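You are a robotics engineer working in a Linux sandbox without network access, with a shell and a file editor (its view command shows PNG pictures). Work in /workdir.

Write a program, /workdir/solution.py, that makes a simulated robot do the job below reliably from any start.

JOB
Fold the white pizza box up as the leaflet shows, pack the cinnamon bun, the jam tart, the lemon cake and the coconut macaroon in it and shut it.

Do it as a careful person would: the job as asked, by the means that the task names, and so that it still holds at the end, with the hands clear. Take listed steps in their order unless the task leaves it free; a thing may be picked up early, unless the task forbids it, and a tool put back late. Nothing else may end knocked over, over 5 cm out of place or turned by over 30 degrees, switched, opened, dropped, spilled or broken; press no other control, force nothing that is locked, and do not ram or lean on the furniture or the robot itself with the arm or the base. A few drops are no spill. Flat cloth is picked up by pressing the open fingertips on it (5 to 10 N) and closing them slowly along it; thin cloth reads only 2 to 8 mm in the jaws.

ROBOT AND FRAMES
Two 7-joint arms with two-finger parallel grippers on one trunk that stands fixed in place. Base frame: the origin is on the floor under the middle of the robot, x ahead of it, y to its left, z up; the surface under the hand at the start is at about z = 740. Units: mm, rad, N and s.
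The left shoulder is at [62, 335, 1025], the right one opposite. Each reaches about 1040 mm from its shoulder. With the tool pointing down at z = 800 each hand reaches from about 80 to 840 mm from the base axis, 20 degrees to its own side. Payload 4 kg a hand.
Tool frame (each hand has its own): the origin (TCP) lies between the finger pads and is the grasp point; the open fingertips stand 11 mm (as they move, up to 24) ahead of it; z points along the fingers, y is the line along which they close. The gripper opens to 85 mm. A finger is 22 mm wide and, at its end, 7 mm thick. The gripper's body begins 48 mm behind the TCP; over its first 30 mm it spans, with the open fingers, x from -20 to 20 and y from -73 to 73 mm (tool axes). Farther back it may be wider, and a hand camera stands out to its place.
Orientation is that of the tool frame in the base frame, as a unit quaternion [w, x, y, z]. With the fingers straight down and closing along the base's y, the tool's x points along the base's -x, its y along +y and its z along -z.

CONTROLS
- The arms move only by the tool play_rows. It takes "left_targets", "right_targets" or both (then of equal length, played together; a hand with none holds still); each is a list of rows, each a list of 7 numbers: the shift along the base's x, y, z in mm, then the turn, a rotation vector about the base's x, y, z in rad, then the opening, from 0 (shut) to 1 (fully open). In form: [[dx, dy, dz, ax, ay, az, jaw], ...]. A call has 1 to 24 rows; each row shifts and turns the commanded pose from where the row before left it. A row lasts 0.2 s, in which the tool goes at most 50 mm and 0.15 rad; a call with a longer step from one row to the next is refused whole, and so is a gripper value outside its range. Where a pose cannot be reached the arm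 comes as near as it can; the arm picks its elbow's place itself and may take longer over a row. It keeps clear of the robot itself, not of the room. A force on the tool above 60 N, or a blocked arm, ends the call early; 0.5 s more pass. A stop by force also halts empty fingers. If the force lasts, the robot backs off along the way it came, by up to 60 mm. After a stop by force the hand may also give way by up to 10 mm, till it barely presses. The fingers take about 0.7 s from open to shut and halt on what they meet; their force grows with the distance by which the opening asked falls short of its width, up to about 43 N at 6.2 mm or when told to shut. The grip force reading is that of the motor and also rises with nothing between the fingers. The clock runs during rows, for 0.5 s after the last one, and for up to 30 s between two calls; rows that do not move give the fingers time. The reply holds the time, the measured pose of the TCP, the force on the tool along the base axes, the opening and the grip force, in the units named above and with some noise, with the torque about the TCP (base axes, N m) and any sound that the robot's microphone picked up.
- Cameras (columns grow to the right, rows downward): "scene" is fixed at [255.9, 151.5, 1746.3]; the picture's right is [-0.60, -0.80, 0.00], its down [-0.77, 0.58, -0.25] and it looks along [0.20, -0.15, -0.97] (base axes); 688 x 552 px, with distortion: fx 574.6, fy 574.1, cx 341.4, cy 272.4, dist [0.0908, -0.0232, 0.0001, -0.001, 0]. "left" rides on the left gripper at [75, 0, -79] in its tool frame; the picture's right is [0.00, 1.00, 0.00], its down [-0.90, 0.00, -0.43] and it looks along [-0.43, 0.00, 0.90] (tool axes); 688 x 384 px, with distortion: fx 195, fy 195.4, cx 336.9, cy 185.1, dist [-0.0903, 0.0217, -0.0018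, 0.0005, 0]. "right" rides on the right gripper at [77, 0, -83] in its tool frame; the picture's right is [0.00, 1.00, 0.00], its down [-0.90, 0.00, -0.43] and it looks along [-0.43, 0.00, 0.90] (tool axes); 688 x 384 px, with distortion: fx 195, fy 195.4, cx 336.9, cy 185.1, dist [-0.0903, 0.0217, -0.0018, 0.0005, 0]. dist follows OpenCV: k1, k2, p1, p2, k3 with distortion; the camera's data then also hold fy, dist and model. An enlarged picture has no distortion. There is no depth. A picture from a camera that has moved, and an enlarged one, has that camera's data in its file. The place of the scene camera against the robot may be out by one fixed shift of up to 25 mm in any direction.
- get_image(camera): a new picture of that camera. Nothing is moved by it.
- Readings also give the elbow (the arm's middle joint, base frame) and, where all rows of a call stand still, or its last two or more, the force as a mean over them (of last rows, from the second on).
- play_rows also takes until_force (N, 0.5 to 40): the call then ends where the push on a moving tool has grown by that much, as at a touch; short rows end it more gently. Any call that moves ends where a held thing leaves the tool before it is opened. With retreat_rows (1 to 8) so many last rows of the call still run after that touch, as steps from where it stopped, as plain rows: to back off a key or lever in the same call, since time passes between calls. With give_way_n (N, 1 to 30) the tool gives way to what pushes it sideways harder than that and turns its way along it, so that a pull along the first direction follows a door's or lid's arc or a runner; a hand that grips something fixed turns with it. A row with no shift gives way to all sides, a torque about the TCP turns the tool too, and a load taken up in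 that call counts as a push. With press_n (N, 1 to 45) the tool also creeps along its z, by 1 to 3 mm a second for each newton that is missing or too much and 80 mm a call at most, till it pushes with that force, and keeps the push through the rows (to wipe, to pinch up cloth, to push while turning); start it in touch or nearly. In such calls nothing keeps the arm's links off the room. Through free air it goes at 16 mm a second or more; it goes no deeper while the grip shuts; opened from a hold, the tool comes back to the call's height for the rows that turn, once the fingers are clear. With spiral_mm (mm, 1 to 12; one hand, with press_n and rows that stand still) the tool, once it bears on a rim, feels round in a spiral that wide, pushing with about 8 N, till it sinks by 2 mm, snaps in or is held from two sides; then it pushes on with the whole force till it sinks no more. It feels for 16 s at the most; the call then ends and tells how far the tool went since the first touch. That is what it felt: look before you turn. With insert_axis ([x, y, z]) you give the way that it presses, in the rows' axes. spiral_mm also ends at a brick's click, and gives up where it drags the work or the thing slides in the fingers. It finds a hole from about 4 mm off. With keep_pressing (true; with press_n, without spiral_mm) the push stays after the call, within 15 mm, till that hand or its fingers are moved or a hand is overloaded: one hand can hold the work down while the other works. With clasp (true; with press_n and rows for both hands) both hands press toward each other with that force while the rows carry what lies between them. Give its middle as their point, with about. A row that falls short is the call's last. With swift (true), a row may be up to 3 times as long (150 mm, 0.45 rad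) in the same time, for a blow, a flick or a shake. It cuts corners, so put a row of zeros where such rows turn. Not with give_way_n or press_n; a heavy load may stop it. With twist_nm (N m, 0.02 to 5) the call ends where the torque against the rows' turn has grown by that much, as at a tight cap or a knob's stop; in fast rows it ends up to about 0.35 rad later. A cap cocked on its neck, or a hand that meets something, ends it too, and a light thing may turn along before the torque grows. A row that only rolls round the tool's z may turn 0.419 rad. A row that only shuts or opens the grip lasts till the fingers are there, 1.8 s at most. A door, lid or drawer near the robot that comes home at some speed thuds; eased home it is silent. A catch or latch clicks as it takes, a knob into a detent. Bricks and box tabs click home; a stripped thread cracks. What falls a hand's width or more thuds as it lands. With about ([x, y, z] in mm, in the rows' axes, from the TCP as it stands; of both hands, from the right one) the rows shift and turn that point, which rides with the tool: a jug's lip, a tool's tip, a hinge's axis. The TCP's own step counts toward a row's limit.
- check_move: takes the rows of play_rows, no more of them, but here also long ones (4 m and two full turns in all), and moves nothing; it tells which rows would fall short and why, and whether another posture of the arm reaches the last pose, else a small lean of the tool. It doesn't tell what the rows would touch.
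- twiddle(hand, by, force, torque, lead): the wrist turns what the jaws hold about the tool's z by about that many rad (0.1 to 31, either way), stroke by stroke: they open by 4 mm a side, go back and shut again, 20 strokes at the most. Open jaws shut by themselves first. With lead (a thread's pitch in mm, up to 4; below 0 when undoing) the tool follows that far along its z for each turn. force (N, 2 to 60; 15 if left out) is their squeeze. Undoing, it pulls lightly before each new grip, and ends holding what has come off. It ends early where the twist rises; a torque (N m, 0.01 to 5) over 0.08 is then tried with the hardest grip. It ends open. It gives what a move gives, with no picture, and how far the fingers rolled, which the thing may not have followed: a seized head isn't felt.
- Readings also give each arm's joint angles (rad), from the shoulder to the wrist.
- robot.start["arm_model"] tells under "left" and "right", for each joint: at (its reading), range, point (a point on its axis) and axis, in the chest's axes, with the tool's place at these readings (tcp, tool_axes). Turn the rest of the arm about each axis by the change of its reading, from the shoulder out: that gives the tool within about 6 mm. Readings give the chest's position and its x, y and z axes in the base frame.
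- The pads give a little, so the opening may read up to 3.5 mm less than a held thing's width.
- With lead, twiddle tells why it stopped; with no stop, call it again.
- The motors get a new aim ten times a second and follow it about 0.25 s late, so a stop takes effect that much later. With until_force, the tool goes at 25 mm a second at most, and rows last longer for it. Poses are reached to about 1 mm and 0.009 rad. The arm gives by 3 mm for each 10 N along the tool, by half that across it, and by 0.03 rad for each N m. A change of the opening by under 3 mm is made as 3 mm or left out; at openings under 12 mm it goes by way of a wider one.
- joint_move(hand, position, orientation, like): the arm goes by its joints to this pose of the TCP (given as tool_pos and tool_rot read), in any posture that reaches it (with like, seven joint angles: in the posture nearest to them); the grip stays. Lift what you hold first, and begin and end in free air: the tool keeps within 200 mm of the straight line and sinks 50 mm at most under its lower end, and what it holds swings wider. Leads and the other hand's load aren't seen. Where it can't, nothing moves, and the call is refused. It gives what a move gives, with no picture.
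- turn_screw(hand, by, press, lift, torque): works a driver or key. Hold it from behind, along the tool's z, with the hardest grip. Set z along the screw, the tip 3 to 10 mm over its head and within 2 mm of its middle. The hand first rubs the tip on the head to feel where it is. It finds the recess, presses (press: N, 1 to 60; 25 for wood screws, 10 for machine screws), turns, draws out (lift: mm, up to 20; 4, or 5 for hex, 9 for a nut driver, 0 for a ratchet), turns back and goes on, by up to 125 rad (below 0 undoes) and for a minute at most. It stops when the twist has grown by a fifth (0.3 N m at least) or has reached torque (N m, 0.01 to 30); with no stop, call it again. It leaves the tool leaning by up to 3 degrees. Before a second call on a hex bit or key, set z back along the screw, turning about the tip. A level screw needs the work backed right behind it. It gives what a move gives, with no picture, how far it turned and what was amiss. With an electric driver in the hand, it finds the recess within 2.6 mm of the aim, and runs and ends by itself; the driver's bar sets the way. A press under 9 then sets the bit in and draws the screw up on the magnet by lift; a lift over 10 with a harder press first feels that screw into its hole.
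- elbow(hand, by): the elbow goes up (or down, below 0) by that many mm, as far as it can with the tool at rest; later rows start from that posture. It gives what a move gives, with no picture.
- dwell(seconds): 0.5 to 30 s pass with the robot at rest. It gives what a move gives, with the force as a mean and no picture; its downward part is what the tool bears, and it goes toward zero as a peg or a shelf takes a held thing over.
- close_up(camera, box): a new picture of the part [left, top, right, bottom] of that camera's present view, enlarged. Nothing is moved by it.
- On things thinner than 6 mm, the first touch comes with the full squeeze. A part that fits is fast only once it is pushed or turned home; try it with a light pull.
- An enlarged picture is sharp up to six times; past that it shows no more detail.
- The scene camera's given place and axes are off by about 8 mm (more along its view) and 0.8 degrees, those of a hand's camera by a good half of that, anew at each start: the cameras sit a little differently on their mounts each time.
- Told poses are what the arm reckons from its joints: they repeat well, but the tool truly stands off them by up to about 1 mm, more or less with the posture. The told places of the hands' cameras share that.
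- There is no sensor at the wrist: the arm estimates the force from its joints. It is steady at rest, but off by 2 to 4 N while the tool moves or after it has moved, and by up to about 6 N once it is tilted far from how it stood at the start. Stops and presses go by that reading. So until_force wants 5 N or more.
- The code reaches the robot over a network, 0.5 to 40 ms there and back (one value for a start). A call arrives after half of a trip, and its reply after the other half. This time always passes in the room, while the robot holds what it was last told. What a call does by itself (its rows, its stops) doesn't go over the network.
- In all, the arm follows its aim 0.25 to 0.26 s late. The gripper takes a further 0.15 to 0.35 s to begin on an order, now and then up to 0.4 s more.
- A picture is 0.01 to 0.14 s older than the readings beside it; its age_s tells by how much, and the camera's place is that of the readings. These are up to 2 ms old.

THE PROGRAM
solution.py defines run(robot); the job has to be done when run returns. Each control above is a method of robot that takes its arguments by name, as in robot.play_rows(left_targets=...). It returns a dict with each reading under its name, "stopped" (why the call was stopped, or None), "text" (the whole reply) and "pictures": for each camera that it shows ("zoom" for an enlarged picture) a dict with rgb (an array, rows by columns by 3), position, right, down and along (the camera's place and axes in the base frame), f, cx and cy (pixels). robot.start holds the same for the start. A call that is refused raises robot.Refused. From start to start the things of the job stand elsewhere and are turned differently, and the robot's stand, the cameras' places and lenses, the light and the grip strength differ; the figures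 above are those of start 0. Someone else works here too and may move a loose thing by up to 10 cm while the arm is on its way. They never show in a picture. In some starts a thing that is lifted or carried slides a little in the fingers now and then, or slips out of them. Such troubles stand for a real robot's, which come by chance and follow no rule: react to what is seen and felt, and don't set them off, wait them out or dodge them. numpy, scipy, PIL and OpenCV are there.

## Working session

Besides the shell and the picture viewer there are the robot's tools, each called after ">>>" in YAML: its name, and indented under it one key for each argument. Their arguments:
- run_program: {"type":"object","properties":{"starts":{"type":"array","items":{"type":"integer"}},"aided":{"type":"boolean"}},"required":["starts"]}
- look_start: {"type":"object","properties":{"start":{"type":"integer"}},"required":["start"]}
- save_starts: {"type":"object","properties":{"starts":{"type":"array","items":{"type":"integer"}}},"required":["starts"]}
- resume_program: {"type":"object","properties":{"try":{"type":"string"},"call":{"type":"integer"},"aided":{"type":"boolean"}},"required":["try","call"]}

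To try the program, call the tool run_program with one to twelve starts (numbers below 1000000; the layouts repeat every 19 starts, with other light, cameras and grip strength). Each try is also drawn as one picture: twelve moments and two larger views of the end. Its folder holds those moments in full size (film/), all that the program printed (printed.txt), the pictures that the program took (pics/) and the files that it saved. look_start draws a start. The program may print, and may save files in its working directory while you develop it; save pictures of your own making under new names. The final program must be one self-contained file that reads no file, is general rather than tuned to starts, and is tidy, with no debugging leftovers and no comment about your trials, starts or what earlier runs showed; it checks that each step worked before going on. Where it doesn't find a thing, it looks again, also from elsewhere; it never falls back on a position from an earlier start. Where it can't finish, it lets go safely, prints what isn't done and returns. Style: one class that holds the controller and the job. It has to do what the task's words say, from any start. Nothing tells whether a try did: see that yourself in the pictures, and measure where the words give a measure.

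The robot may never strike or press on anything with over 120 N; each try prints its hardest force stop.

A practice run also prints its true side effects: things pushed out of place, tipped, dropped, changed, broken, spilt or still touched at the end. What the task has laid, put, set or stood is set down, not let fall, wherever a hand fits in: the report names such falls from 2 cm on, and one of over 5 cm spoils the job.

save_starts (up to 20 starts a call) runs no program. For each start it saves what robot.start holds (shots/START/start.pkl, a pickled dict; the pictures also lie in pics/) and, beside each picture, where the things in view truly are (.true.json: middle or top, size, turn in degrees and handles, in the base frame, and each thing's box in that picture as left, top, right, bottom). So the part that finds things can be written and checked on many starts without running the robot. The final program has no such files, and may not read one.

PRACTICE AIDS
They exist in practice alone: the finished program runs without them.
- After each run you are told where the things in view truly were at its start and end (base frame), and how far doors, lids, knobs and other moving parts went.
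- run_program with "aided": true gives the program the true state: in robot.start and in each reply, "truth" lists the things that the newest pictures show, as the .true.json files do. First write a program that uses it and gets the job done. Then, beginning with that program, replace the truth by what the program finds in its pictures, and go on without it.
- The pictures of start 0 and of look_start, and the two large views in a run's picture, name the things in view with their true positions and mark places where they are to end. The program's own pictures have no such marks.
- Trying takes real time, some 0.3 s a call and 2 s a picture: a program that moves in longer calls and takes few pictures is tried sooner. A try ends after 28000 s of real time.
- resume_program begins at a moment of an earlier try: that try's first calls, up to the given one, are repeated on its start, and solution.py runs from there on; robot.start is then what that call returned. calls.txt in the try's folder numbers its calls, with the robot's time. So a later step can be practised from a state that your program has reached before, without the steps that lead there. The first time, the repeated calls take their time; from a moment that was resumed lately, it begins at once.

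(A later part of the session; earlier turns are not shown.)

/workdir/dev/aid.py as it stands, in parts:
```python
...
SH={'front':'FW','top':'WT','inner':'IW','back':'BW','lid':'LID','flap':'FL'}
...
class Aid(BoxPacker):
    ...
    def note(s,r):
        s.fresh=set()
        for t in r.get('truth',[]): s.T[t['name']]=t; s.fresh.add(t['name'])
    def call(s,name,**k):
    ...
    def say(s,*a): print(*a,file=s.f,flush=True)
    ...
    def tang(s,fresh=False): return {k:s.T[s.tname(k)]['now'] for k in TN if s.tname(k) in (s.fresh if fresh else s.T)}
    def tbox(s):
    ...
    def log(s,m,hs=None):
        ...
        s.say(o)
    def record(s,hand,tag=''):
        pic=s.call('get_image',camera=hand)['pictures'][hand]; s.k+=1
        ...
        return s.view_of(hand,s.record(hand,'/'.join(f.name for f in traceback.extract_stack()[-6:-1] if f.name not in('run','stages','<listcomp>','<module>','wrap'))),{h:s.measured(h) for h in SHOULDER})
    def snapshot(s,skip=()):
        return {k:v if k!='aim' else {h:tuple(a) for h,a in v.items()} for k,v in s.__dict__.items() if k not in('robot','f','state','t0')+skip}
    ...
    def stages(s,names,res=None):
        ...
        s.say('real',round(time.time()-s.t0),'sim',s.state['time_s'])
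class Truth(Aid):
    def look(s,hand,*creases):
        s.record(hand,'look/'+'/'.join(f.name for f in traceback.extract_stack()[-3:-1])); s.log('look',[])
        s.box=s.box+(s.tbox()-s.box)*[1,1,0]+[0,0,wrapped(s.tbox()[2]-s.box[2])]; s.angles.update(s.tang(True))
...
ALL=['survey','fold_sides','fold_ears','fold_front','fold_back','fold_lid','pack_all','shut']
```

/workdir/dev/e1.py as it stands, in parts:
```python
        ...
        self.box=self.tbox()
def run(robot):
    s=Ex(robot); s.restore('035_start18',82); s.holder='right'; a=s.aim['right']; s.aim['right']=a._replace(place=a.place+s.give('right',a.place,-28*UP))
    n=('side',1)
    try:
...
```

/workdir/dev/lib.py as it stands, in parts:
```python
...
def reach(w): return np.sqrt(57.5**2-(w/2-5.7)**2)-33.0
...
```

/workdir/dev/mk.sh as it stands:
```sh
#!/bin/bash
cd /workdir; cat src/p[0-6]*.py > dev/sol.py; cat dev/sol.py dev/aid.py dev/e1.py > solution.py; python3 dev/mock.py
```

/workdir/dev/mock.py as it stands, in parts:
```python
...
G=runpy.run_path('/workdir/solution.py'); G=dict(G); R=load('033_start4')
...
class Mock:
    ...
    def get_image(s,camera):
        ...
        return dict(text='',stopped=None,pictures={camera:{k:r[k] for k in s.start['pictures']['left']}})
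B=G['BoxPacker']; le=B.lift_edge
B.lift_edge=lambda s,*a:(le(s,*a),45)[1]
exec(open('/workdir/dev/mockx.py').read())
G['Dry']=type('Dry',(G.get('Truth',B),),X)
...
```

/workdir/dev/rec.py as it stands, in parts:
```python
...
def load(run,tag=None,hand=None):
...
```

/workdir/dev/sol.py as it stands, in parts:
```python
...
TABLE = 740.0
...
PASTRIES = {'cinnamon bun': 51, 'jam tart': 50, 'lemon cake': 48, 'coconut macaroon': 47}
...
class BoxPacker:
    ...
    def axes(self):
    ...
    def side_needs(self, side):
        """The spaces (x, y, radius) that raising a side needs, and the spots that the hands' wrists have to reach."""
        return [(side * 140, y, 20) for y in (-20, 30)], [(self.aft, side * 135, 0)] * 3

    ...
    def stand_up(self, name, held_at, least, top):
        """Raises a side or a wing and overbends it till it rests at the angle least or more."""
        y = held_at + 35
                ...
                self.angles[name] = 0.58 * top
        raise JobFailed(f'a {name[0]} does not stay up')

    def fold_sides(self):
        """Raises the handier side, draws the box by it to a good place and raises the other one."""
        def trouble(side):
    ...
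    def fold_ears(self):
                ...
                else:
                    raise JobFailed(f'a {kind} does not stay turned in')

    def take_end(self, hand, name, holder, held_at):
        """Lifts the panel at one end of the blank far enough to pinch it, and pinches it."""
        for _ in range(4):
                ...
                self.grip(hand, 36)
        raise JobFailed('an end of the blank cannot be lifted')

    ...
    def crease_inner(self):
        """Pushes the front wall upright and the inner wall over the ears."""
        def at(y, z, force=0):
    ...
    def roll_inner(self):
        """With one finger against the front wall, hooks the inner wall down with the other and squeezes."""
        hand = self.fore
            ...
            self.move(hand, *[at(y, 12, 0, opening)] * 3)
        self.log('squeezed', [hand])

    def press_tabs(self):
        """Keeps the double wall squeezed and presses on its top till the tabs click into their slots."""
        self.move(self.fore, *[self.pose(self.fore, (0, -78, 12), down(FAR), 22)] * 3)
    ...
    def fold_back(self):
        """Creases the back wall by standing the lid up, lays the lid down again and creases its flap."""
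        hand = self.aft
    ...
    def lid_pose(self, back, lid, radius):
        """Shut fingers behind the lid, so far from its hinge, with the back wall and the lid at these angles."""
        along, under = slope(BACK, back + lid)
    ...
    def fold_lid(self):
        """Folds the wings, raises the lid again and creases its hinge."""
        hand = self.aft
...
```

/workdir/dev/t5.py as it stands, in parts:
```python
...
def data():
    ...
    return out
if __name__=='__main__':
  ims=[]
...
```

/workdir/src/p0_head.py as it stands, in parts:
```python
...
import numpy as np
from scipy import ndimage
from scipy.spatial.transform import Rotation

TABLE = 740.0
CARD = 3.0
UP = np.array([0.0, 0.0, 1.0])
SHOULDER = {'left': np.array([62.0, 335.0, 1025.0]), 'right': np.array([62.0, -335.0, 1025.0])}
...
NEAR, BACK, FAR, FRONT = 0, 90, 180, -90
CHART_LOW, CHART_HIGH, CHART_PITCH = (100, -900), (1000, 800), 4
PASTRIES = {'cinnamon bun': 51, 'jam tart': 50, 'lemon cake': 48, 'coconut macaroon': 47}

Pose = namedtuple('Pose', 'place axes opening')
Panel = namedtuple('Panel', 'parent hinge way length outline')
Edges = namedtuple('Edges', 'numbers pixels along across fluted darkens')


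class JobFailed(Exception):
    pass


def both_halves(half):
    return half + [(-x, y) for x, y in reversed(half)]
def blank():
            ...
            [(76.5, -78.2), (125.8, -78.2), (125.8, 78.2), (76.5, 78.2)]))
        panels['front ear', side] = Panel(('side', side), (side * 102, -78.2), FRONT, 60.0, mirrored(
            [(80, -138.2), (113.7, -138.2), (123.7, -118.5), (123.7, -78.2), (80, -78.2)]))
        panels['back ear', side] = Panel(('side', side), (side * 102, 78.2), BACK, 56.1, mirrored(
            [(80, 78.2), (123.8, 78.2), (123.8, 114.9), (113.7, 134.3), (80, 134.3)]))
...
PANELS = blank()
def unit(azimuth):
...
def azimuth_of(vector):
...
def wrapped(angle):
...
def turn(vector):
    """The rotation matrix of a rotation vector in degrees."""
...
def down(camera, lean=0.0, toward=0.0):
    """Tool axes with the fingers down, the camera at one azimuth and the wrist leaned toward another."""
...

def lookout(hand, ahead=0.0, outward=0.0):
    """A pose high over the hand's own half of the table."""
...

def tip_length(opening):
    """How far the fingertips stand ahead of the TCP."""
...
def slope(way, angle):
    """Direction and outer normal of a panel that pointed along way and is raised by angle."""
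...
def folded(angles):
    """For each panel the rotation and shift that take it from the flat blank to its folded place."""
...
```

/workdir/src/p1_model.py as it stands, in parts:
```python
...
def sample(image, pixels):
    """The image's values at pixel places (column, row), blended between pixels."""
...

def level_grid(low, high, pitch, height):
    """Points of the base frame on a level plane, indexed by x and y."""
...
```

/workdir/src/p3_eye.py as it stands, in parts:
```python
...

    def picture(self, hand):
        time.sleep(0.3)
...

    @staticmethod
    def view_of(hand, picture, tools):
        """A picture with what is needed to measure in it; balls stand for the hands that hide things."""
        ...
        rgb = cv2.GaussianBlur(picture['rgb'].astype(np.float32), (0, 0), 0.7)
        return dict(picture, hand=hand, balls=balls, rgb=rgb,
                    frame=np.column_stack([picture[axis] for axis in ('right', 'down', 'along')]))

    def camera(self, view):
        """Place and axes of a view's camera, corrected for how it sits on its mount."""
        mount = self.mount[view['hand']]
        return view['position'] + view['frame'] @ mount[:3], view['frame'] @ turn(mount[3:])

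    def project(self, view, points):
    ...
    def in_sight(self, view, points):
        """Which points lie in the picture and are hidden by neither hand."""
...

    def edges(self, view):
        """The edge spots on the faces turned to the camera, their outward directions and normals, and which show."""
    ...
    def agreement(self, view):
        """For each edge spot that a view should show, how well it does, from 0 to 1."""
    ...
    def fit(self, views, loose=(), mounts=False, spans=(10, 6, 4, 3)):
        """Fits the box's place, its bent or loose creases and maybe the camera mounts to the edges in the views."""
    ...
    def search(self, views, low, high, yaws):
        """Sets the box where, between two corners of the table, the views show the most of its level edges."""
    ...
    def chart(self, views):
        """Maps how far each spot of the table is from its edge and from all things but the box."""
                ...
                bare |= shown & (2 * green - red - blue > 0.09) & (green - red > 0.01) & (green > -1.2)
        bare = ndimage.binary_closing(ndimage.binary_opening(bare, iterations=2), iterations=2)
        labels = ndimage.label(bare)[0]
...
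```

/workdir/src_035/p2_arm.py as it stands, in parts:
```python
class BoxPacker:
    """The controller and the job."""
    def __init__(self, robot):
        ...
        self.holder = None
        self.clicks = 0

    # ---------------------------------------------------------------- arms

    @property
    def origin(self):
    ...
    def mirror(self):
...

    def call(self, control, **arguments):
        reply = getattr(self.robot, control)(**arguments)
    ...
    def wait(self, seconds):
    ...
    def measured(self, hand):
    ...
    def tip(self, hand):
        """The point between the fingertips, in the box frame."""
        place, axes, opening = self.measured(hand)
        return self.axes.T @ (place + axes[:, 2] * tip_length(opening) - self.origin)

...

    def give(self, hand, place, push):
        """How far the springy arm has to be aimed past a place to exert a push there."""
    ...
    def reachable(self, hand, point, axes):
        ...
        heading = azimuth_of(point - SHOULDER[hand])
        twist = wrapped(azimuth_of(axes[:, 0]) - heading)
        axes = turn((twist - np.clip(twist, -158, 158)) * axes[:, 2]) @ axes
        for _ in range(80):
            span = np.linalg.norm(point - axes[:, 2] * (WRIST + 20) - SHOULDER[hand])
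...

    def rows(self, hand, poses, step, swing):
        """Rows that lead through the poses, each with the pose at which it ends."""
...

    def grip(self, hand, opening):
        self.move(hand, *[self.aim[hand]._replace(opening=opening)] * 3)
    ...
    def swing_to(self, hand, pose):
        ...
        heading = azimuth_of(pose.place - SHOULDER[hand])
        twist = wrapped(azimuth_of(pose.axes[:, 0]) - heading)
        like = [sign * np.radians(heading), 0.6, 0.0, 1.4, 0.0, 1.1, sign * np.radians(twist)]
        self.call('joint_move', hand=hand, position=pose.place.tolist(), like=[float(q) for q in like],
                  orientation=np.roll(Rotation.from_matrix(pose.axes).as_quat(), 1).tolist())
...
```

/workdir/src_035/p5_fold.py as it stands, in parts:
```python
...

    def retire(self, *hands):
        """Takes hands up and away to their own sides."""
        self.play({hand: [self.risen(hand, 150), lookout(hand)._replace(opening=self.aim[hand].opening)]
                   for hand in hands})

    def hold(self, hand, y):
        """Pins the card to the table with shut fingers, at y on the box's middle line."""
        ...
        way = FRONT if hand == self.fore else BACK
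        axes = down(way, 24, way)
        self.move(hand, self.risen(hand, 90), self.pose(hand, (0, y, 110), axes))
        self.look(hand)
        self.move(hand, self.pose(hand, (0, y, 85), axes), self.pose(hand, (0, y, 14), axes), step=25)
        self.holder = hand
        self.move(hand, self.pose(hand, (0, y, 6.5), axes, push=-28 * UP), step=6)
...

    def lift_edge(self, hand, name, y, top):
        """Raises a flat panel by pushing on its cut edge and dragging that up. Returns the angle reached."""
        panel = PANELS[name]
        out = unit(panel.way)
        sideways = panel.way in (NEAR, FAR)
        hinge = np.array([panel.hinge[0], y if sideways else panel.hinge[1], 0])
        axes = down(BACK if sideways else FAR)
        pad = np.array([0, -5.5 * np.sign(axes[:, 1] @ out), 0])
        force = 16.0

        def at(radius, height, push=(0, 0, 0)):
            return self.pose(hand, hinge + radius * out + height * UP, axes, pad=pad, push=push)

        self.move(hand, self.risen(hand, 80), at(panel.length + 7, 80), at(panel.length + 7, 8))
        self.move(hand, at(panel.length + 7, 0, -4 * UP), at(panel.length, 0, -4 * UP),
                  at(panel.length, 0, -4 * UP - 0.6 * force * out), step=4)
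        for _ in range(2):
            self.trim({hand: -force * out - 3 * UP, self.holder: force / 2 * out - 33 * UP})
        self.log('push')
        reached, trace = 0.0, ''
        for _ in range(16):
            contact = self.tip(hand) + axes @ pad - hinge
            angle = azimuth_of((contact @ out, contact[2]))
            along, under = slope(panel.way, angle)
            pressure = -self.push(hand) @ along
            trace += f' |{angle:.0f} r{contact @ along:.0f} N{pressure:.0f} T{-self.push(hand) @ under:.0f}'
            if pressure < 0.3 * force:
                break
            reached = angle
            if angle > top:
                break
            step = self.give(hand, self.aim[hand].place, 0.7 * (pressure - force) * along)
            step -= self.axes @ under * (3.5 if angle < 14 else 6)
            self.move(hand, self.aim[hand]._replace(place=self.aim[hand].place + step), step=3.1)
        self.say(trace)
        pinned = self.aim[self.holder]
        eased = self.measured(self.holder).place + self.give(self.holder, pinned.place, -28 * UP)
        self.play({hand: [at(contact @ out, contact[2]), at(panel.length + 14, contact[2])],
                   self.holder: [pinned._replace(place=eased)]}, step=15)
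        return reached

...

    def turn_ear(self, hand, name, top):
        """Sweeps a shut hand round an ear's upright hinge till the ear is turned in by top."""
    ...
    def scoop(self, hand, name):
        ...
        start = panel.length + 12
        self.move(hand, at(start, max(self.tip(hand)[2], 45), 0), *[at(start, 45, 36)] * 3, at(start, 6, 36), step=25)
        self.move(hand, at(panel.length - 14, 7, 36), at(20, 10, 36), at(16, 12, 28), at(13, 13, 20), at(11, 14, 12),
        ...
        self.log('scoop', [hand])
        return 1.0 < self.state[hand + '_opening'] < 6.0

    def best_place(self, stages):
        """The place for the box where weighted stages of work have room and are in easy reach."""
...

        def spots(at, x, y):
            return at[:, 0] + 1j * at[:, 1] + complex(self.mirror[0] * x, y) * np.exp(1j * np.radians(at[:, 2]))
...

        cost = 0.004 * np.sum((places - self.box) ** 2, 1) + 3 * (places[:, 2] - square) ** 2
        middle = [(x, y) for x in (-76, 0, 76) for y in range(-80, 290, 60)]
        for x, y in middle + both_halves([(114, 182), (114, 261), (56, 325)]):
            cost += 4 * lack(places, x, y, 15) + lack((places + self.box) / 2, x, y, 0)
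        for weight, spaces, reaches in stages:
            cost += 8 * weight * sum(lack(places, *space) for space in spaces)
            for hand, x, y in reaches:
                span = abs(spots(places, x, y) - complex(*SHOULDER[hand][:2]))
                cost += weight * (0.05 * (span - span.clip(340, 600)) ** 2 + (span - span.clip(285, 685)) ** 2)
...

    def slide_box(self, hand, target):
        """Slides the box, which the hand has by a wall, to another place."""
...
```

View /workdir/pics/s.png

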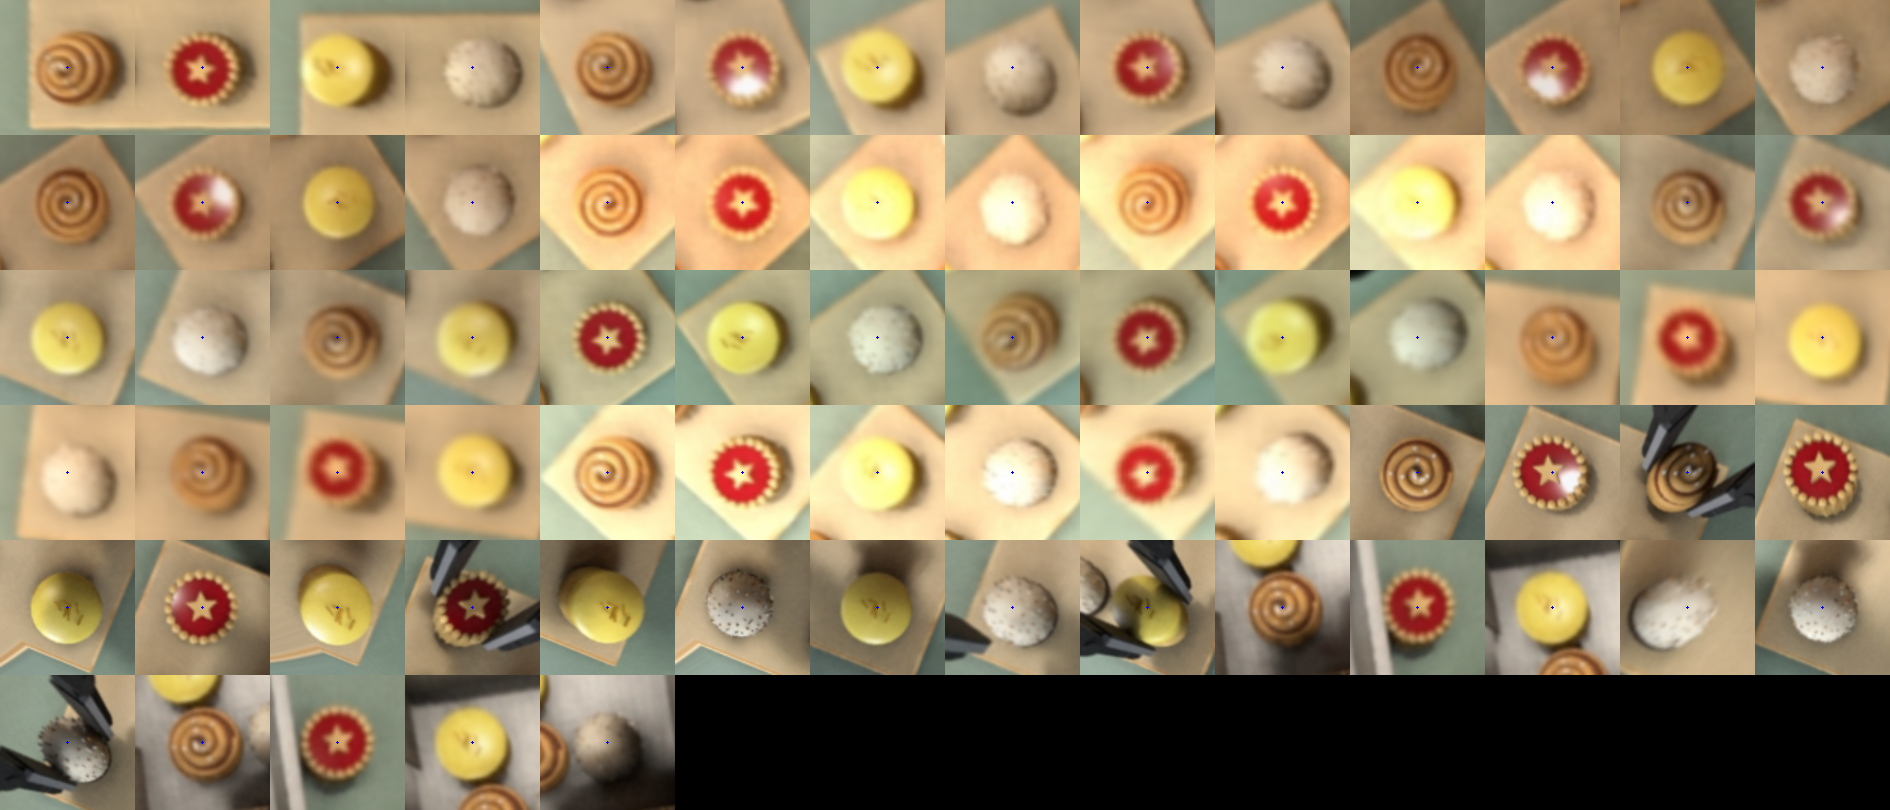

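```bash
cd /workdir/dev; cat > t6.py <<'E'
from t5 import *
def tones(rgb):
    r,g,b=np.moveaxis(np.log(rgb+12),-1,0); return np.stack([(r+g+b)/3,r-g,g-b],-1)
def discs(s,view,height):
    eye=s.camera(view)[0]; reach=min(1.2*(eye[2]-TABLE-height),380)
    grid=level_grid(eye[:2]-reach,eye[:2]+reach,1.,height)
    tone=cv2.GaussianBlur(tones(sample(view['rgb'],s.project(view,grid))),(0,0),1)
    rise=(np.gradient(tone,axis=0)+1j*np.gradient(tone,axis=1))*(1,2,2)
    field=np.sum(rise**2,-1); field/=abs(field)+.012**2
    field*=s.in_sight(view,grid[::4,::4]).repeat(4,0).repeat(4,1)[:len(grid),:grid.shape[1]]
    z=np.add.outer(np.arange(-31,32),1j*np.arange(-31,32))
    from scipy.signal import fftconvolve
    ring=np.exp(-((abs(z)-24.3)/2.5)**2)
    S=fftconvolve(field,ring*np.exp(-2j*np.angle(z))/ring.sum(),'same').real
    out=[]
    for i,j in np.argwhere((S==ndimage.maximum_filter(S,41))&(S>.33)):
        if min(i,j)<31 or i>=S.shape[0]-32 or j>=S.shape[1]-32: continue
        t=tone[i-31:i+32,j-31:j+32][(abs(z)>9)&(abs(z)<18)]
        out.append((grid[i,j],S[i,j],np.median(t,0)))
    return out
if __name__=='__main__':
  rows={n:[] for n in list(PASTRIES)+['false','miss']}
  for s,r in data():
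    if r['tag']=='held': continue
    v=V(r); A=[q for q in load(r['run'],hand='left')[:5] if q['n']>15 or s.fore=='right' and q['n']>9]
    P=s.origin+np.array([(x,y,3) for x in range(-70,71,7) for y in range(-180,320,7)])@s.axes.T
    c=np.vstack([sample(w['rgb'],s.project(w,P))[s.in_sight(w,P)] for w in map(V,A)]); white=np.median(tones(c[c.max(1)<245]),0)
    D=discs(s,v,25); got=set()
    for p,sc,t in D:
        n=min((k for k in PASTRIES if k in r['T']),key=lambda k:np.linalg.norm(p[:2]-r['T'][k]['centre'][:2])); e=np.linalg.norm(p[:2]-r['T'][n]['centre'][:2])
        rows[n if e<14 else 'false'].append(f"{r['run'][9:]}/{r['n']}:e{e:.0f} s{sc:.2f} {t[1]-white[1]:.2f},{t[2]-white[2]:.2f}"); got|={n} if e<14 else set()
    for n in PASTRIES:
        if n in r['T'] and n not in got:
            c=np.array(r['T'][n]['centre']); d=c-s.camera(v)[0]
            if s.in_sight(v,level_grid(c[:2]-25,c[:2]+25,5,25)).all(): rows['miss'].append(f"{r['run'][9:]}/{r['n']} {n[:5]} {np.hypot(*d[:2])/-d[2]:.1f}")
  for k,v in rows.items(): print(k,' | '.join(v),'\n')
E
time python3 t6.py
```

```text
cinnamon bun 15/4:e2 s0.89 0.26,0.40 | 16/4:e2 s0.93 0.27,0.41 | 17/4:e3 s0.93 0.27,0.41 | 17/7:e2 s0.95 0.28,0.42 | 18/4:e1 s0.94 0.12,0.32 | 18/7:e5 s0.91 0.11,0.29 | 3/4:e2 s0.91 0.24,0.37 | 3/7:e4 s0.92 0.23,0.34 | 4/4:e6 s0.53 0.26,0.39 | 4/7:e4 s0.79 0.24,0.34 | 7/4:e4 s0.87 0.23,0.39 | 7/7:e4 s0.91 0.24,0.37 | 8/4:e2 s0.87 0.21,0.38 | 3/313:e1 s0.94 0.25,0.39 | 3/355:e4 s0.86 0.27,0.40 | 3/371:e5 s0.91 0.27,0.39 

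jam tart 15/4:e4 s0.86 0.98,0.13 | 15/7:e12 s0.36 0.32,0.29 | 16/4:e3 s0.91 0.43,0.02 | 16/7:e4 s0.90 0.63,0.10 | 17/4:e3 s0.88 0.42,0.00 | 17/7:e4 s0.89 0.49,0.02 | 18/4:e3 s0.76 1.01,-0.02 | 18/7:e4 s0.76 0.85,-0.04 | 3/4:e3 s0.90 0.52,0.08 | 3/7:e6 s0.48 0.60,0.20 | 4/4:e3 s0.90 1.24,-0.06 | 4/7:e4 s0.91 0.90,0.12 | 7/4:e6 s0.91 0.67,0.22 | 7/7:e5 s0.88 0.65,0.24 | 8/4:e6 s0.84 0.95,0.10 | 8/7:e8 s0.85 0.49,0.20 | 3/313:e4 s0.81 0.52,-0.01 | 3/328:e2 s0.73 1.29,-0.13 | 3/355:e4 s0.91 1.25,0.00 | 3/371:e7 s0.95 1.14,0.01 

lemon cake 15/4:e2 s0.91 0.07,0.60 | 16/4:e2 s0.93 0.05,0.56 | 16/7:e3 s0.56 0.04,0.51 | 17/4:e0 s0.98 0.09,0.68 | 17/7:e1 s0.97 0.09,0.64 | 18/4:e1 s0.89 -0.21,0.27 | 18/7:e0 s0.71 -0.21,0.21 | 3/4:e1 s0.96 0.06,0.58 | 3/7:e2 s0.92 0.06,0.57 | 4/4:e0 s0.95 0.07,0.62 | 4/7:e5 s0.87 0.08,0.59 | 7/4:e2 s0.97 0.04,0.58 | 7/7:e2 s0.96 0.04,0.56 | 8/4:e2 s0.83 -0.04,0.36 | 3/313:e4 s0.40 0.08,0.67 | 3/328:e2 s0.86 0.07,0.62 | 3/344:e1 s0.92 0.06,0.65 | 3/355:e1 s0.95 0.06,0.62 | 3/371:e2 s0.95 0.06,0.63 

coconut macaroon 15/4:e7 s0.61 0.07,0.11 | 16/4:e9 s0.61 0.08,0.14 | 16/7:e9 s0.68 0.07,0.12 | 17/4:e3 s0.55 0.05,0.09 | 17/7:e5 s0.69 0.06,0.10 | 18/4:e4 s0.73 -0.19,-0.02 | 18/7:e5 s0.69 -0.19,-0.02 | 3/4:e6 s0.68 0.03,0.07 | 4/4:e6 s0.72 0.04,0.07 | 4/7:e7 s0.70 0.05,0.08 | 7/4:e9 s0.65 0.02,0.08 | 8/4:e6 s0.74 -0.00,0.07 | 8/7:e8 s0.69 0.03,0.09 | 3/328:e7 s0.37 0.07,0.11 | 3/344:e5 s0.51 0.01,0.05 | 3/355:e12 s0.64 -0.00,0.02 | 3/359:e3 s0.61 0.01,0.03 | 3/371:e6 s0.41 0.08,0.11 

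false 15/4:e243 s0.36 0.08,0.02 | 15/4:e194 s0.35 0.12,0.08 | 15/4:e372 s0.36 0.20,0.18 | 15/4:e146 s0.42 0.15,0.11 | 15/4:e173 s0.41 0.06,0.07 | 15/4:e235 s0.34 -0.10,0.10 | 15/4:e285 s0.36 0.20,0.08 | 15/4:e412 s0.65 0.11,0.11 | 15/4:e508 s0.36 -0.27,0.81 | 15/4:e463 s0.38 -0.23,0.67 | 15/4:e554 s0.48 -0.25,0.66 | 15/4:e287 s0.33 0.18,0.24 | 15/7:e426 s0.37 0.01,0.01 | 15/7:e324 s0.33 0.24,0.22 | 15/7:e357 s0.41 0.23,0.21 | 15/7:e233 s0.52 0.10,0.07 | 15/7:e185 s0.37 0.07,0.05 | 15/7:e297 s0.38 0.24,0.22 | 15/7:e242 s0.39 -0.10,0.10 | 15/7:e286 s0.33 0.15,0.13 | 15/7:e291 s0.37 0.19,0.24 | 15/7:e298 s0.36 0.15,0.17 | 16/4:e167 s0.37 0.00,0.00 | 16/4:e241 s0.34 -0.09,0.13 | 16/4:e91 s0.39 -0.00,-0.00 | 16/4:e263 s0.34 0.25,0.29 | 16/4:e64 s0.39 -0.10,0.07 | 16/4:e113 s0.44 -0.01,-0.01 | 16/4:e266 s0.34 0.16,0.23 | 16/4:e376 s0.39 0.23,0.26 | 16/4:e331 s0.45 0.10,0.15 | 16/4:e427 s0.46 0.22,0.25 | 16/7:e269 s0.41 0.03,0.03 | 16/7:e249 s0.34 -0.09,0.13 | 16/7:e238 s0.35 0.04,0.05 | 17/4:e309 s0.38 0.12,0.07 | 17/4:e233 s0.42 0.12,0.06 | 17/4:e268 s0.40 0.11,0.06 | 17/4:e337 s0.36 0.12,0.07 | 17/4:e208 s0.43 0.21,0.18 | 17/4:e154 s0.37 -0.11,0.09 | 17/4:e146 s0.44 0.01,0.00 | 17/4:e133 s0.37 0.00,0.00 | 17/4:e190 s0.48 0.03,0.05 | 17/4:e290 s0.39 0.17,0.09 | 17/4:e209 s0.36 -0.00,-0.00 | 17/4:e277 s0.42 -0.01,-0.00 | 17/7:e252 s0.38 -0.02,-0.06 | 17/7:e240 s0.34 0.14,0.03 | 17/7:e186 s0.34 0.19,0.10 | 17/7:e161 s0.35 -0.11,0.09 | 17/7:e201 s0.35 -0.00,-0.00 | 17/7:e373 s0.39 0.04,0.05 | 18/4:e342 s0.37 0.08,0.07 | 18/4:e263 s0.38 0.05,0.04 | 18/4:e302 s0.47 0.09,0.07 | 18/4:e281 s0.37 0.09,0.07 | 18/4:e267 s0.34 0.15,0.11 | 18/4:e242 s0.36 -0.21,-0.11 | 18/4:e211 s0.36 -0.16,0.03 | 18/4:e174 s0.36 -0.21,-0.16 | 18/4:e263 s0.35 0.50,0.71 | 18/4:e112 s0.38 -0.21,-0.17 | 18/4:e284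 s0.34 0.15,0.18 | 18/4:e126 s0.34 -0.21,-0.17 | 18/4:e246 s0.56 -0.21,-0.16 | 18/4:e214 s0.51 -0.01,0.01 | 18/4:e316 s0.40 0.13,0.13 | 18/4:e203 s0.37 0.09,0.16 | 18/7:e295 s0.39 -0.21,-0.12 | 18/7:e244 s0.36 -0.21,-0.13 | 18/15:e355 s0.50 -0.21,-0.14 | 18/15:e392 s0.35 -0.21,-0.13 | 18/15:e476 s0.36 -0.19,-0.11 | 18/15:e519 s0.36 -0.20,-0.11 | 18/15:e331 s0.36 -0.21,-0.16 | 18/15:e349 s0.35 -0.21,-0.14 | 18/15:e272 s0.45 -0.00,-0.01 | 18/15:e468 s0.50 -0.21,-0.15 | 3/4:e393 s0.36 -0.39,0.69 | 3/4:e334 s0.35 0.14,0.14 | 3/4:e288 s0.57 -0.03,-0.01 | 3/4:e376 s0.41 0.13,0.11 | 3/7:e336 s0.41 -0.09,-0.12 | 3/7:e231 s0.35 -0.14,0.05 | 3/7:e242 s0.34 0.07,0.29 | 4/4:e357 s0.40 0.03,-0.01 | 4/4:e327 s0.37 0.04,-0.00 | 4/4:e313 s0.36 0.04,0.01 | 4/4:e305 s0.41 0.06,0.01 | 4/4:e268 s0.35 0.16,-0.04 | 4/4:e321 s0.38 0.03,-0.04 | 4/4:e363 s0.35 0.15,0.09 | 4/4:e248 s0.33 0.09,0.00 | 4/4:e237 s0.34 -0.02,-0.03 | 4/4:e295 s0.36 -0.14,0.06 | 4/4:e332 s0.38 0.16,0.16 | 4/4:e230 s0.46 0.00,0.01 | 4/4:e165 s0.38 0.01,0.01 | 4/4:e420 s0.35 0.13,0.15 | 4/4:e315 s0.47 -0.01,-0.00 | 4/4:e88 s0.38 0.00,0.01 | 4/4:e378 s0.36 0.12,0.11 | 4/4:e112 s0.44 0.00,0.00 | 4/7:e438 s0.41 -0.07,-0.11 | 4/7:e331 s0.37 0.17,0.09 | 4/7:e359 s0.51 0.18,0.11 | 4/7:e253 s0.41 -0.04,-0.06 | 4/7:e302 s0.34 -0.14,0.06 | 4/7:e171 s0.38 0.04,0.06 | 7/4:e213 s0.33 -0.13,0.07 | 7/4:e267 s0.35 0.20,0.18 | 7/4:e140 s0.40 -0.02,-0.03 | 7/4:e404 s0.40 0.16,0.11 | 7/4:e142 s0.47 -0.04,-0.03 | 7/4:e390 s0.43 0.17,0.15 | 7/4:e340 s0.47 0.02,0.05 | 7/4:e432 s0.43 0.16,0.13 | 7/7:e266 s0.39 -0.06,-0.09 | 7/7:e223 s0.34 -0.13,0.07 | 8/4:e286 s0.34 0.01,-0.07 | 8/4:e299 s0.36 0.01,-0.08 | 8/4:e275 s0.40 0.02,-0.08 | 8/4:e371 s0.38 0.21,0.12 | 8/4:e163 s0.52 0.00,0.01 | 8/4:e243 s0.35 0.24,0.19 | 8/4:e211 s0.33 0.24,0.17 | 8/4:e119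 s0.33 -0.02,-0.05 | 8/4:e226 s0.36 -0.11,0.08 | 8/4:e445 s0.40 0.16,0.10 | 8/4:e359 s0.51 0.01,0.01 | 8/7:e440 s0.36 -0.06,-0.12 | 8/7:e374 s0.40 0.22,0.12 | 8/7:e229 s0.34 0.18,-0.04 | 8/7:e346 s0.39 0.24,0.17 | 8/7:e237 s0.49 0.05,0.03 | 8/7:e190 s0.34 -0.02,-0.05 | 8/7:e232 s0.36 -0.10,0.07 | 8/7:e38 s0.34 0.09,0.17 | 8/7:e297 s0.42 0.09,0.28 | 3/328:e54 s0.43 0.14,0.21 | 3/344:e35 s0.50 0.16,0.22 | 3/355:e51 s0.34 0.00,0.00 | 3/355:e50 s0.34 0.08,0.05 | 3/355:e89 s0.46 0.05,0.06 | 3/355:e93 s0.34 -0.05,0.16 | 3/355:e142 s0.58 -0.05,0.15 | 3/355:e78 s0.36 -0.14,0.06 | 3/359:e31 s0.48 0.16,0.22 | 3/371:e170 s0.38 0.09,0.18 | 3/371:e70 s0.37 0.02,0.01 | 3/371:e123 s0.39 0.08,0.18 | 3/371:e75 s0.36 -0.11,0.08 | 3/371:e90 s0.41 0.05,0.05 | 3/371:e74 s0.35 -0.05,0.16 | 3/371:e84 s0.44 -0.14,0.06 

miss  

real	0m14.423s
user	0m13.821s
sys	0m0.704s
```

```bash
cd /workdir/dev; cat > t6.py <<'E'
from t5 import *
from scipy.signal import fftconvolve
K={'cinnamon bun':(25,(.27,.40)),'jam tart':(20,(.6,.1)),'lemon cake':(24,(.05,.58)),'coconut macaroon':(22.5,(.04,.09))}
def tints(rgb):
    r,g,b=np.moveaxis(np.log(rgb+12),-1,0); return np.stack([r-g,g-b],-1)
def smap(s,view,name,white,height=22):
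    R,proto=K[name]
    eye=s.camera(view)[0]; reach=min(1.2*(eye[2]-TABLE-height),380)
    grid=level_grid(eye[:2]-reach,eye[:2]+reach,1.,height)
    rgb=sample(view['rgb'],s.project(view,grid))
    tint=cv2.GaussianBlur(tints(rgb),(0,0),1.5)-white
    rise=np.gradient(tint,axis=0)+1j*np.gradient(tint,axis=1)
    rise/=np.sqrt(np.sum(abs(rise)**2,-1,keepdims=True)+.008**2)
    rise*=s.in_sight(view,grid[::4,::4]).repeat(4,0).repeat(4,1)[:len(grid),:grid.shape[1],None]
    z=np.add.outer(np.arange(-36,37),1j*np.arange(-36,37))[...,None]
    ring=np.exp(-((abs(z)-R)/1.5)**2)
    S=np.linalg.norm(fftconvolve(rise,ring*np.exp(-1j*np.angle(z))/ring.sum(),'same').real,axis=-1)
    disc=(abs(z)<18)&(abs(z)>8); mean=fftconvolve(np.minimum(tint,.7),disc/disc.sum(),'same')
    D=np.linalg.norm(mean-proto,axis=-1)
    L=np.log(rgb[...,2]+12); xx,xy,yy=(ndimage.gaussian_filter(L,1.1,order=o) for o in((2,0),(1,1),(0,2)))
    sp=ndimage.maximum_filter((xx+yy)/2-np.hypot((xx-yy)/2,xy),7); sp=np.clip(sp/.008-.7,0,1)
    a=abs(z[...,0]); T=fftconvolve(sp,(a<23)/(a<23).sum()-((a>25)&(a<33))/((a>25)&(a<33)).sum(),'same')
    return grid,S,D,T
if __name__=='__main__':
  rows={n:[] for n in PASTRIES}
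  for s,r in data():
    if r['tag']=='held' or r['n']==15: continue
    v=V(r); A=[q for q in load(r['run'],hand='left')[2:5]]
    P=s.origin+np.array([(x,y,3) for x in range(-70,71,7) for y in range(-180,320,7)])@s.axes.T
    c=np.vstack([sample(w['rgb'],s.project(w,P))[s.in_sight(w,P)] for w in map(V,A)]); white=np.median(tints(c),0)
    for n in PASTRIES:
        if n not in r['T']: continue
        g,S,D,T=smap(s,v,n,white); c=np.array(r['T'][n]['centre']); Q=S-3*np.maximum(D-.1,0); near=np.linalg.norm(g[...,:2]-c[:2],axis=-1)<20
        o=f"{r['run'][9:]}/{r['n']}:"
        if near.any() and s.in_sight(v,level_grid(c[:2]-25,c[:2]+25,5,25)).all():
            i=np.unravel_index(np.where(near,Q,-9).argmax(),Q.shape); o+=f"e{np.linalg.norm(g[i][:2]-c[:2]):.0f} {Q[i]:.2f} d{D[i]:.2f}"+(f" T{T[i]:.2f}" if 'maca' in n else '')
        rows[n].append(o+f" f{Q[~near].max():.2f}"+(f" fT{(Q+T)[~near].max():.2f}" if 'maca' in n else ''))
  for k,v in rows.items(): print(k,' | '.join(v),'\n')
E
time python3 t6.py
```

```text
cinnamon bun 15/4:e4 0.83 d0.01 f0.50 | 15/7: f0.41 | 16/4:e2 0.97 d0.03 f0.50 | 16/7: f0.36 | 17/4:e2 0.96 d0.01 f0.46 | 17/7:e2 0.97 d0.03 f0.44 | 18/4:e2 0.94 d0.07 f0.44 | 18/7:e3 0.95 d0.06 f0.52 | 3/4:e2 0.96 d0.05 f0.43 | 3/7:e3 0.96 d0.06 f0.43 | 4/4: f0.45 | 4/7:e4 0.86 d0.05 f0.46 | 7/4:e4 0.95 d0.01 f0.42 | 7/7:e4 0.95 d0.01 f0.46 | 8/4:e3 0.89 d0.03 f0.45 | 8/7: f0.31 | 3/313:e1 0.97 d0.03 f0.42 | 3/328: f0.25 | 3/344: f0.41 | 3/355:e4 0.87 d0.01 f0.41 | 3/359: f0.19 | 3/371:e5 0.89 d0.02 f0.43 

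jam tart 15/4:e6 0.95 d0.10 f0.45 | 15/7: f-0.14 | 16/4:e4 0.60 d0.13 f0.48 | 16/7:e5 0.93 d0.06 f-0.31 | 17/4:e3 0.52 d0.15 f0.44 | 17/7:e2 0.70 d0.10 f-0.06 | 18/4:e1 0.99 d0.10 f0.46 | 18/7:e1 0.97 d0.10 f-0.01 | 3/4:e6 0.83 d0.04 f0.50 | 3/7: f-0.27 | 4/4:e3 0.88 d0.10 f0.16 | 4/7:e3 0.98 d0.10 f-0.23 | 7/4:e1 0.92 d0.11 f0.46 | 7/7:e8 0.87 d0.13 f-0.11 | 8/4:e7 0.88 d0.10 f0.13 | 8/7:e5 0.99 d0.09 f-0.18 | 3/313:e3 0.60 d0.17 f-0.00 | 3/328:e5 0.71 d0.10 f-0.19 | 3/344: f-0.61 | 3/355:e4 0.96 d0.10 f-0.34 | 3/359: f-0.48 | 3/371:e5 0.96 d0.10 f-0.33 

lemon cake 15/4:e3 0.94 d0.07 f0.46 | 15/7: f0.03 | 16/4:e2 0.94 d0.03 f0.39 | 16/7: f-0.01 | 17/4:e1 0.98 d0.06 f0.44 | 17/7:e2 0.97 d0.07 f0.41 | 18/4:e5 0.63 d0.14 f0.41 | 18/7:e7 0.72 d0.11 f0.31 | 3/4:e3 0.96 d0.03 f0.36 | 3/7:e3 0.94 d0.03 f0.32 | 4/4:e2 0.96 d0.04 f0.30 | 4/7: f0.17 | 7/4:e3 0.97 d0.02 f0.40 | 7/7:e3 0.96 d0.01 f0.37 | 8/4:e5 0.85 d0.10 f0.29 | 8/7: f-0.06 | 3/313: f0.39 | 3/328: f0.23 | 3/344:e2 0.95 d0.06 f0.27 | 3/355:e4 0.95 d0.02 f0.29 | 3/359: f-0.28 | 3/371:e4 0.96 d0.02 f0.30 

coconut macaroon 15/4:e1 0.71 d0.05 T-0.10 f0.52 fT0.52 | 15/7: f0.61 fT0.51 | 16/4:e1 0.62 d0.06 T-0.12 f0.50 fT0.51 | 16/7:e3 0.66 d0.04 T-0.18 f0.44 fT0.46 | 17/4:e2 0.75 d0.01 T0.07 f0.50 fT0.57 | 17/7:e1 0.73 d0.01 T-0.00 f0.44 fT0.58 | 18/4:e3 0.87 d0.01 T-0.07 f0.52 fT0.50 | 18/7:e3 0.82 d0.03 T-0.10 f0.49 fT0.46 | 3/4:e3 0.71 d0.03 T-0.09 f0.49 fT0.79 | 3/7: f0.52 fT0.63 | 4/4:e1 0.78 d0.01 T0.10 f0.47 fT0.57 | 4/7:e2 0.81 d0.02 T-0.08 f0.49 fT0.68 | 7/4:e4 0.73 d0.01 T-0.08 f0.57 fT0.53 | 7/7: f0.46 fT0.49 | 8/4:e2 0.83 d0.05 T-0.04 f0.53 fT0.76 | 8/7:e1 0.86 d0.03 T-0.18 f0.54 fT0.62 | 3/313: f0.36 fT0.81 | 3/328: f0.38 fT0.58 | 3/344: f0.38 fT0.45 | 3/355:e11 0.77 d0.08 T0.06 f0.48 fT0.69 | 3/359:e2 0.65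 d0.04 T0.41 f0.47 fT0.54 | 3/371:e3 0.53 d0.05 T0.24 f0.51 fT0.62 

real	0m40.237s
user	0m38.739s
sys	0m1.804s
```

```bash
cd /workdir; python3 - <<'E'
def sub(f,*pairs):
    s=open(f).read()
    for a,b in pairs:
        assert s.count(a)==1,(f,a,s.count(a)); s=s.replace(a,b)
    open(f,'w').write(s)
def between(f,a,b,new):
    s=open(f).read(); i=s.index(a); j=s.index(b,i) if b else len(s); open(f,'w').write(s[:i]+new+s[j:])
import inspect
open('dev/ed.py','w').write('''def sub(f,*pairs):
    f='/workdir/'+f; s=open(f).read()
    for a,b in pairs:
        assert s.count(a)==1,(f,a,s.count(a)); s=s.replace(a,b)
    open(f,'w').write(s)
def between(f,a,b,new):
    f='/workdir/'+f; s=open(f).read(); i=s.index(a); j=s.index(b,i) if b else len(s); open(f,'w').write(s[:i]+new+s[j:])
''')
sub('src/p0_head.py',
("from scipy import ndimage\n","from scipy import ndimage\nfrom scipy.signal import fftconvolve\n"),
("PASTRIES = {'cinnamon bun': 51, 'jam tart': 50, 'lemon cake': 48, 'coconut macaroon': 47}\n",""),
("fluted darkens')\n","""fluted darkens')
Pastry = namedtuple('Pastry', 'name width radius tint leeway specks place')

PASTRIES = (Pastry('cinnamon bun', 51, 25.0, (0.27, 0.40), 0.10, 0, (-28, 29)),
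            Pastry('jam tart', 50, 20.0, (0.55, 0.10), 0.18, 0, (28, -27)),
            Pastry('lemon cake', 48, 24.0, (0.05, 0.55), 0.14, 0, (28, 29)),
            Pastry('coconut macaroon', 47, 22.5, (0.04, 0.09), 0.10, 1, (-28, -27)))
"""))
between('src/p0_head.py','def lookout','def tip_length','''def lookout(hand, ahead=0.0, aside=0.0, outward=0.0):
    """A pose high over the hand's own half of the table."""
    side = np.sign(SHOULDER[hand][1])
    return Pose(np.array([430 + ahead, (280 + aside) * side, TABLE + 290]), down(outward * side), 0.0)


def twist(hand, place, axes):
    """How far the camera is turned from pointing away from the shoulder."""
    return wrapped(azimuth_of(axes[:, 0]) - azimuth_of(place - SHOULDER[hand]))


''')
sub('src/p1_model.py',("def level_grid",'''def tints(rgb):
    """How much redder than green and how much greener than blue colours are, whatever their brightness."""
    return -np.diff(np.log(rgb + 12), axis=-1)


def level_grid'''))
f='src/p2_arm.py'
sub(f,("        self.clicks = 0\n","        self.clicks = 0\n        self.room = None\n        self.white = None\n        self.pastries = {}\n"),
("""        twist = wrapped(azimuth_of(axes[:, 0]) - heading)
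        axes = turn((twist - np.clip(twist, -158, 158)) * axes[:, 2]) @ axes
""","""        wound = twist(hand, point, axes)
        axes = turn((wound - np.clip(wound, -158, 158)) * axes[:, 2]) @ axes
"""),
("""        twist = wrapped(azimuth_of(pose.axes[:, 0]) - heading)
        like = [sign * np.radians(heading), 0.6, 0.0, 1.4, 0.0, 1.1, sign * np.radians(twist)]
""","""        like = [sign * np.radians(heading), 0.6, 0.0, 1.4, 0.0, 1.1, sign * np.radians(twist(hand, *pose[:2]))]
"""),
("    def call(self",'''    def local(self, point):
        """A point of the base frame in the box frame."""
        return self.axes.T @ (point - self.origin)

    def call(self'''),
("self.axes.T @ (place + axes[:, 2] * tip_length(opening) - self.origin)","self.local(place + axes[:, 2] * tip_length(opening))"),
("    def give(self",'''    def holds(self, hand):
        return self.state[hand + '_opening'] > 1.0 and self.state[hand + '_finger_force'] > 0.6

    def give(self'''))
between(f,'    def rows(self','    def grip(self','''    def rows(self, hand, last, poses, step, swing):
        """Rows that lead from the last pose through the others, each with the pose at which it ends."""
        rows = []
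        for pose in poses:
            shift = pose.place - last.place
            winding = twist(hand, *pose[:2]) - twist(hand, *last[:2])
            if abs(winding) > 150:
                halfway = Pose(last.place + shift / 2, turn(winding / 3 * UP) @ last.axes, pose.opening)
                rows += self.rows(hand, last, [halfway, pose], step, swing)
            else:
                spin = Rotation.from_matrix(pose.axes @ last.axes.T).as_rotvec(degrees=True)
                count = max(1, int(np.ceil(max(np.linalg.norm(shift) / step, np.linalg.norm(spin) / swing) - 1e-3)))
                row = [*(shift / count).tolist(), *np.radians(spin / count).tolist(), float(pose.opening / 85)]
                for part in np.arange(1, count + 1) / count:
                    rows.append((row, Pose(last.place + shift * part, turn(spin * part) @ last.axes, pose.opening)))
            last = pose
        return rows

    def play(self, paths, step=40.0, swing=8.0, laden=None, **options):
        """Moves the hands along their paths together. Tells whether they went all the way."""
        rows = {hand: self.rows(hand, self.aim[hand], poses, step, swing) for hand, poses in paths.items()}
        count = max(map(len, rows.values()))
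        for own in rows.values():
            row, pose = own[-1]
            own += [([0.0] * 6 + row[6:], pose)] * (count - len(own))
        for first in range(0, count, 24):
            part = {hand: own[first:first + 24] for hand, own in rows.items()}
            targets = {hand + '_targets': [row for row, _ in own] for hand, own in part.items()}
            reply = self.call('play_rows', **targets, **options)
            cut_short = reply['stopped'] or 'out of reach' in reply['text']
            for hand, own in part.items():
                pose = own[-1][1]
                self.aim[hand] = self.measured(hand)._replace(opening=pose.opening) if cut_short else pose
            if 'left the tool' in str(reply['stopped']):
                self.wait(1)
                if laden is None or self.holds(laden):
                    done = first + int(re.search(r'row (\\d+)|$', reply['text']).group(1) or 1) - 1
                    rest = {hand: [pose for _, pose in own[done:]] for hand, own in rows.items()}
                    return self.play(rest, step, swing, laden, **options)
            if cut_short:
                return False
        return True

    def move(self, hand, *poses, **options):
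        return self.play({hand: poses}, **options)

    def haul(self, hand, *poses, **options):
        """Moves a hand that holds something. Tells whether it got there with it."""
        return self.move(hand, *poses, laden=hand, **options) and self.holds(hand)

''')
f='src/p3_eye.py'
between(f,'    def picture(self','    @staticmethod','''    def picture(self, hand, part=None):
        """A view from the hand's camera once the arm has come to rest, or a close-up of a part of it."""
        time.sleep(0.3)
        if part:
            picture = self.call('close_up', camera=hand, box=part)['pictures']['zoom']
        else:
            picture = self.call('get_image', camera=hand)['pictures'][hand]
        return self.view_of(hand, picture, {each: self.measured(each) for each in SHOULDER})

''')
sub(f,("""        return dict(picture, hand=hand, balls=balls, rgb=rgb,
                    frame=np.column_stack([picture[axis] for axis in ('right', 'down', 'along')]))
""","""        frame = np.column_stack([picture[axis] for axis in ('right', 'down', 'along')])
        return {'dist': np.zeros(5), 'fy': picture['f'], **picture,
                'hand': hand, 'tool': tools[hand][1], 'balls': balls, 'rgb': rgb, 'frame': frame}
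"""),
("""        mount = self.mount[view['hand']]
        return view['position'] + view['frame'] @ mount[:3], view['frame'] @ turn(mount[3:])
""","""        shift, spin = self.mount[view['hand']].reshape(2, 3) @ view['tool'].T
        return view['position'] + shift, turn(spin) @ view['frame']
"""),
("    def edges(self",'''    def outline(self, *names):
        """The corners of panels, in the box frame."""
        places = folded(self.angles)
        return np.array([places[name][0] @ (x, y, CARD / 2) + places[name][1]
                         for name in names for x, y in PANELS[name].outline])

    def edges(self'''))
open('src/p4_look.py','w').write('''
    def calibrate(self):
        """Looks at the flat blank from many sides with both cameras and fits their mounts to it."""
        views = []
        for hand, end, y in ((self.aft, 1, 270), (self.fore, -1, -130)):
            self.retire(*set(SHOULDER) - {hand})
            for point, camera in (((0, 30 * end, 150), 90 * end), ((0, y, 170), 135 * end), ((0, y, 60), FAR),
                                  ((0, y + 60 * end, 80), -90 * end), ((0, y / 2, 150), FAR)):
                self.move(hand, self.pose(hand, point, down(camera)))
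                views.append(self.picture(hand))
        self.fit(views, mounts=True, spans=(20, 14, 10, 6, 4, 3, 3))
        return views

    def survey(self):
        """Finds the blank, calibrates both hand cameras on it and maps the free table."""
        for hand in sorted(SHOULDER, key=lambda each: self.aim[each].place[1] * SHOULDER[each][1]):
            self.swing_to(hand, lookout(hand))
        for ahead in (0, 70, -70):
            self.mount = {hand: np.zeros(6) for hand in SHOULDER}
            wide = []
            for outward in (0, 70):
                self.play({hand: [lookout(hand, ahead, 0, outward)] * 3 for hand in SHOULDER})
                wide += [self.picture(hand) for hand in SHOULDER]
            self.search(wide, (250, -450), (730, 350), np.arange(0, 360, 2.5))
            self.fit(wide, mounts=True)
            if max(self.agreement(view).sum() for view in wide) < 60:
                continue
            self.fore, self.aft = ('left', 'right') if abs(wrapped(self.box[2])) > 90 else ('right', 'left')
            close = self.calibrate()
            shares = [self.share([view]) for view in close]
            self.log(f'survey {[round(100 * share) for share in shares]}', [])
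            if min(shares) > 0.5:
                self.chart(wide + close)
                card = level_grid(self.box[:2] - 50, self.box[:2] + 50, 4, CARD)
                self.white = np.median(tints(np.vstack([
                    sample(view['rgb'], self.project(view, card))[self.in_sight(view, card)]
                    for view in close if view['hand'] == 'left'])), 0)
                return
        raise JobFailed('the flat box is not to be seen')

    def share(self, views):
        """The share of the box's edges that the views show where they should."""
        found = np.concatenate([self.agreement(view) for view in views])
        return found.sum() / max(len(found), 40)

    def merit(self, views):
        return sum(np.sum(self.agreement(view) - 0.4) for view in views)

    def scan(self, views, name):
        """Sets a crease to the angle that fits the views best."""
        expected = self.angles[name]
        merits = {}
        for angle in np.arange(-50 if 'ear' in name[0] else 0, 116, 1.0 if name in ('back', 'lid') else 2.0):
            self.angles[name] = angle
            merits[angle] = self.merit(views) - 0.06 * abs(angle - expected)
        self.angles[name] = max(merits, key=merits.get)

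    def settle(self, views, creases):
        """Fits the box to the views, starting both from where it was and from wherever else it may be."""
        box, angles = self.box, self.angles
        self.search(views, box[:2] - 130, box[:2] + 130, box[2] + np.arange(-36, 37, 3))
        moved = np.linalg.norm((self.box - box) * (1, 1, 3)) > 5
        fits = []
        for start in [box] + [self.box] * int(moved):
            self.box, self.angles = start, dict(angles)
            self.fit(views, creases, spans=(7, 4))
            for name in creases:
                self.scan(views, name)
            self.fit(views, creases, spans=(4, 3))
            fits.append((self.merit(views) - 8 * len(fits), self.box, self.angles))
        _, self.box, self.angles = max(fits, key=lambda fit: fit[0])
        if self.share(views) > 0.45:
            return True
        self.box, self.angles = box, angles
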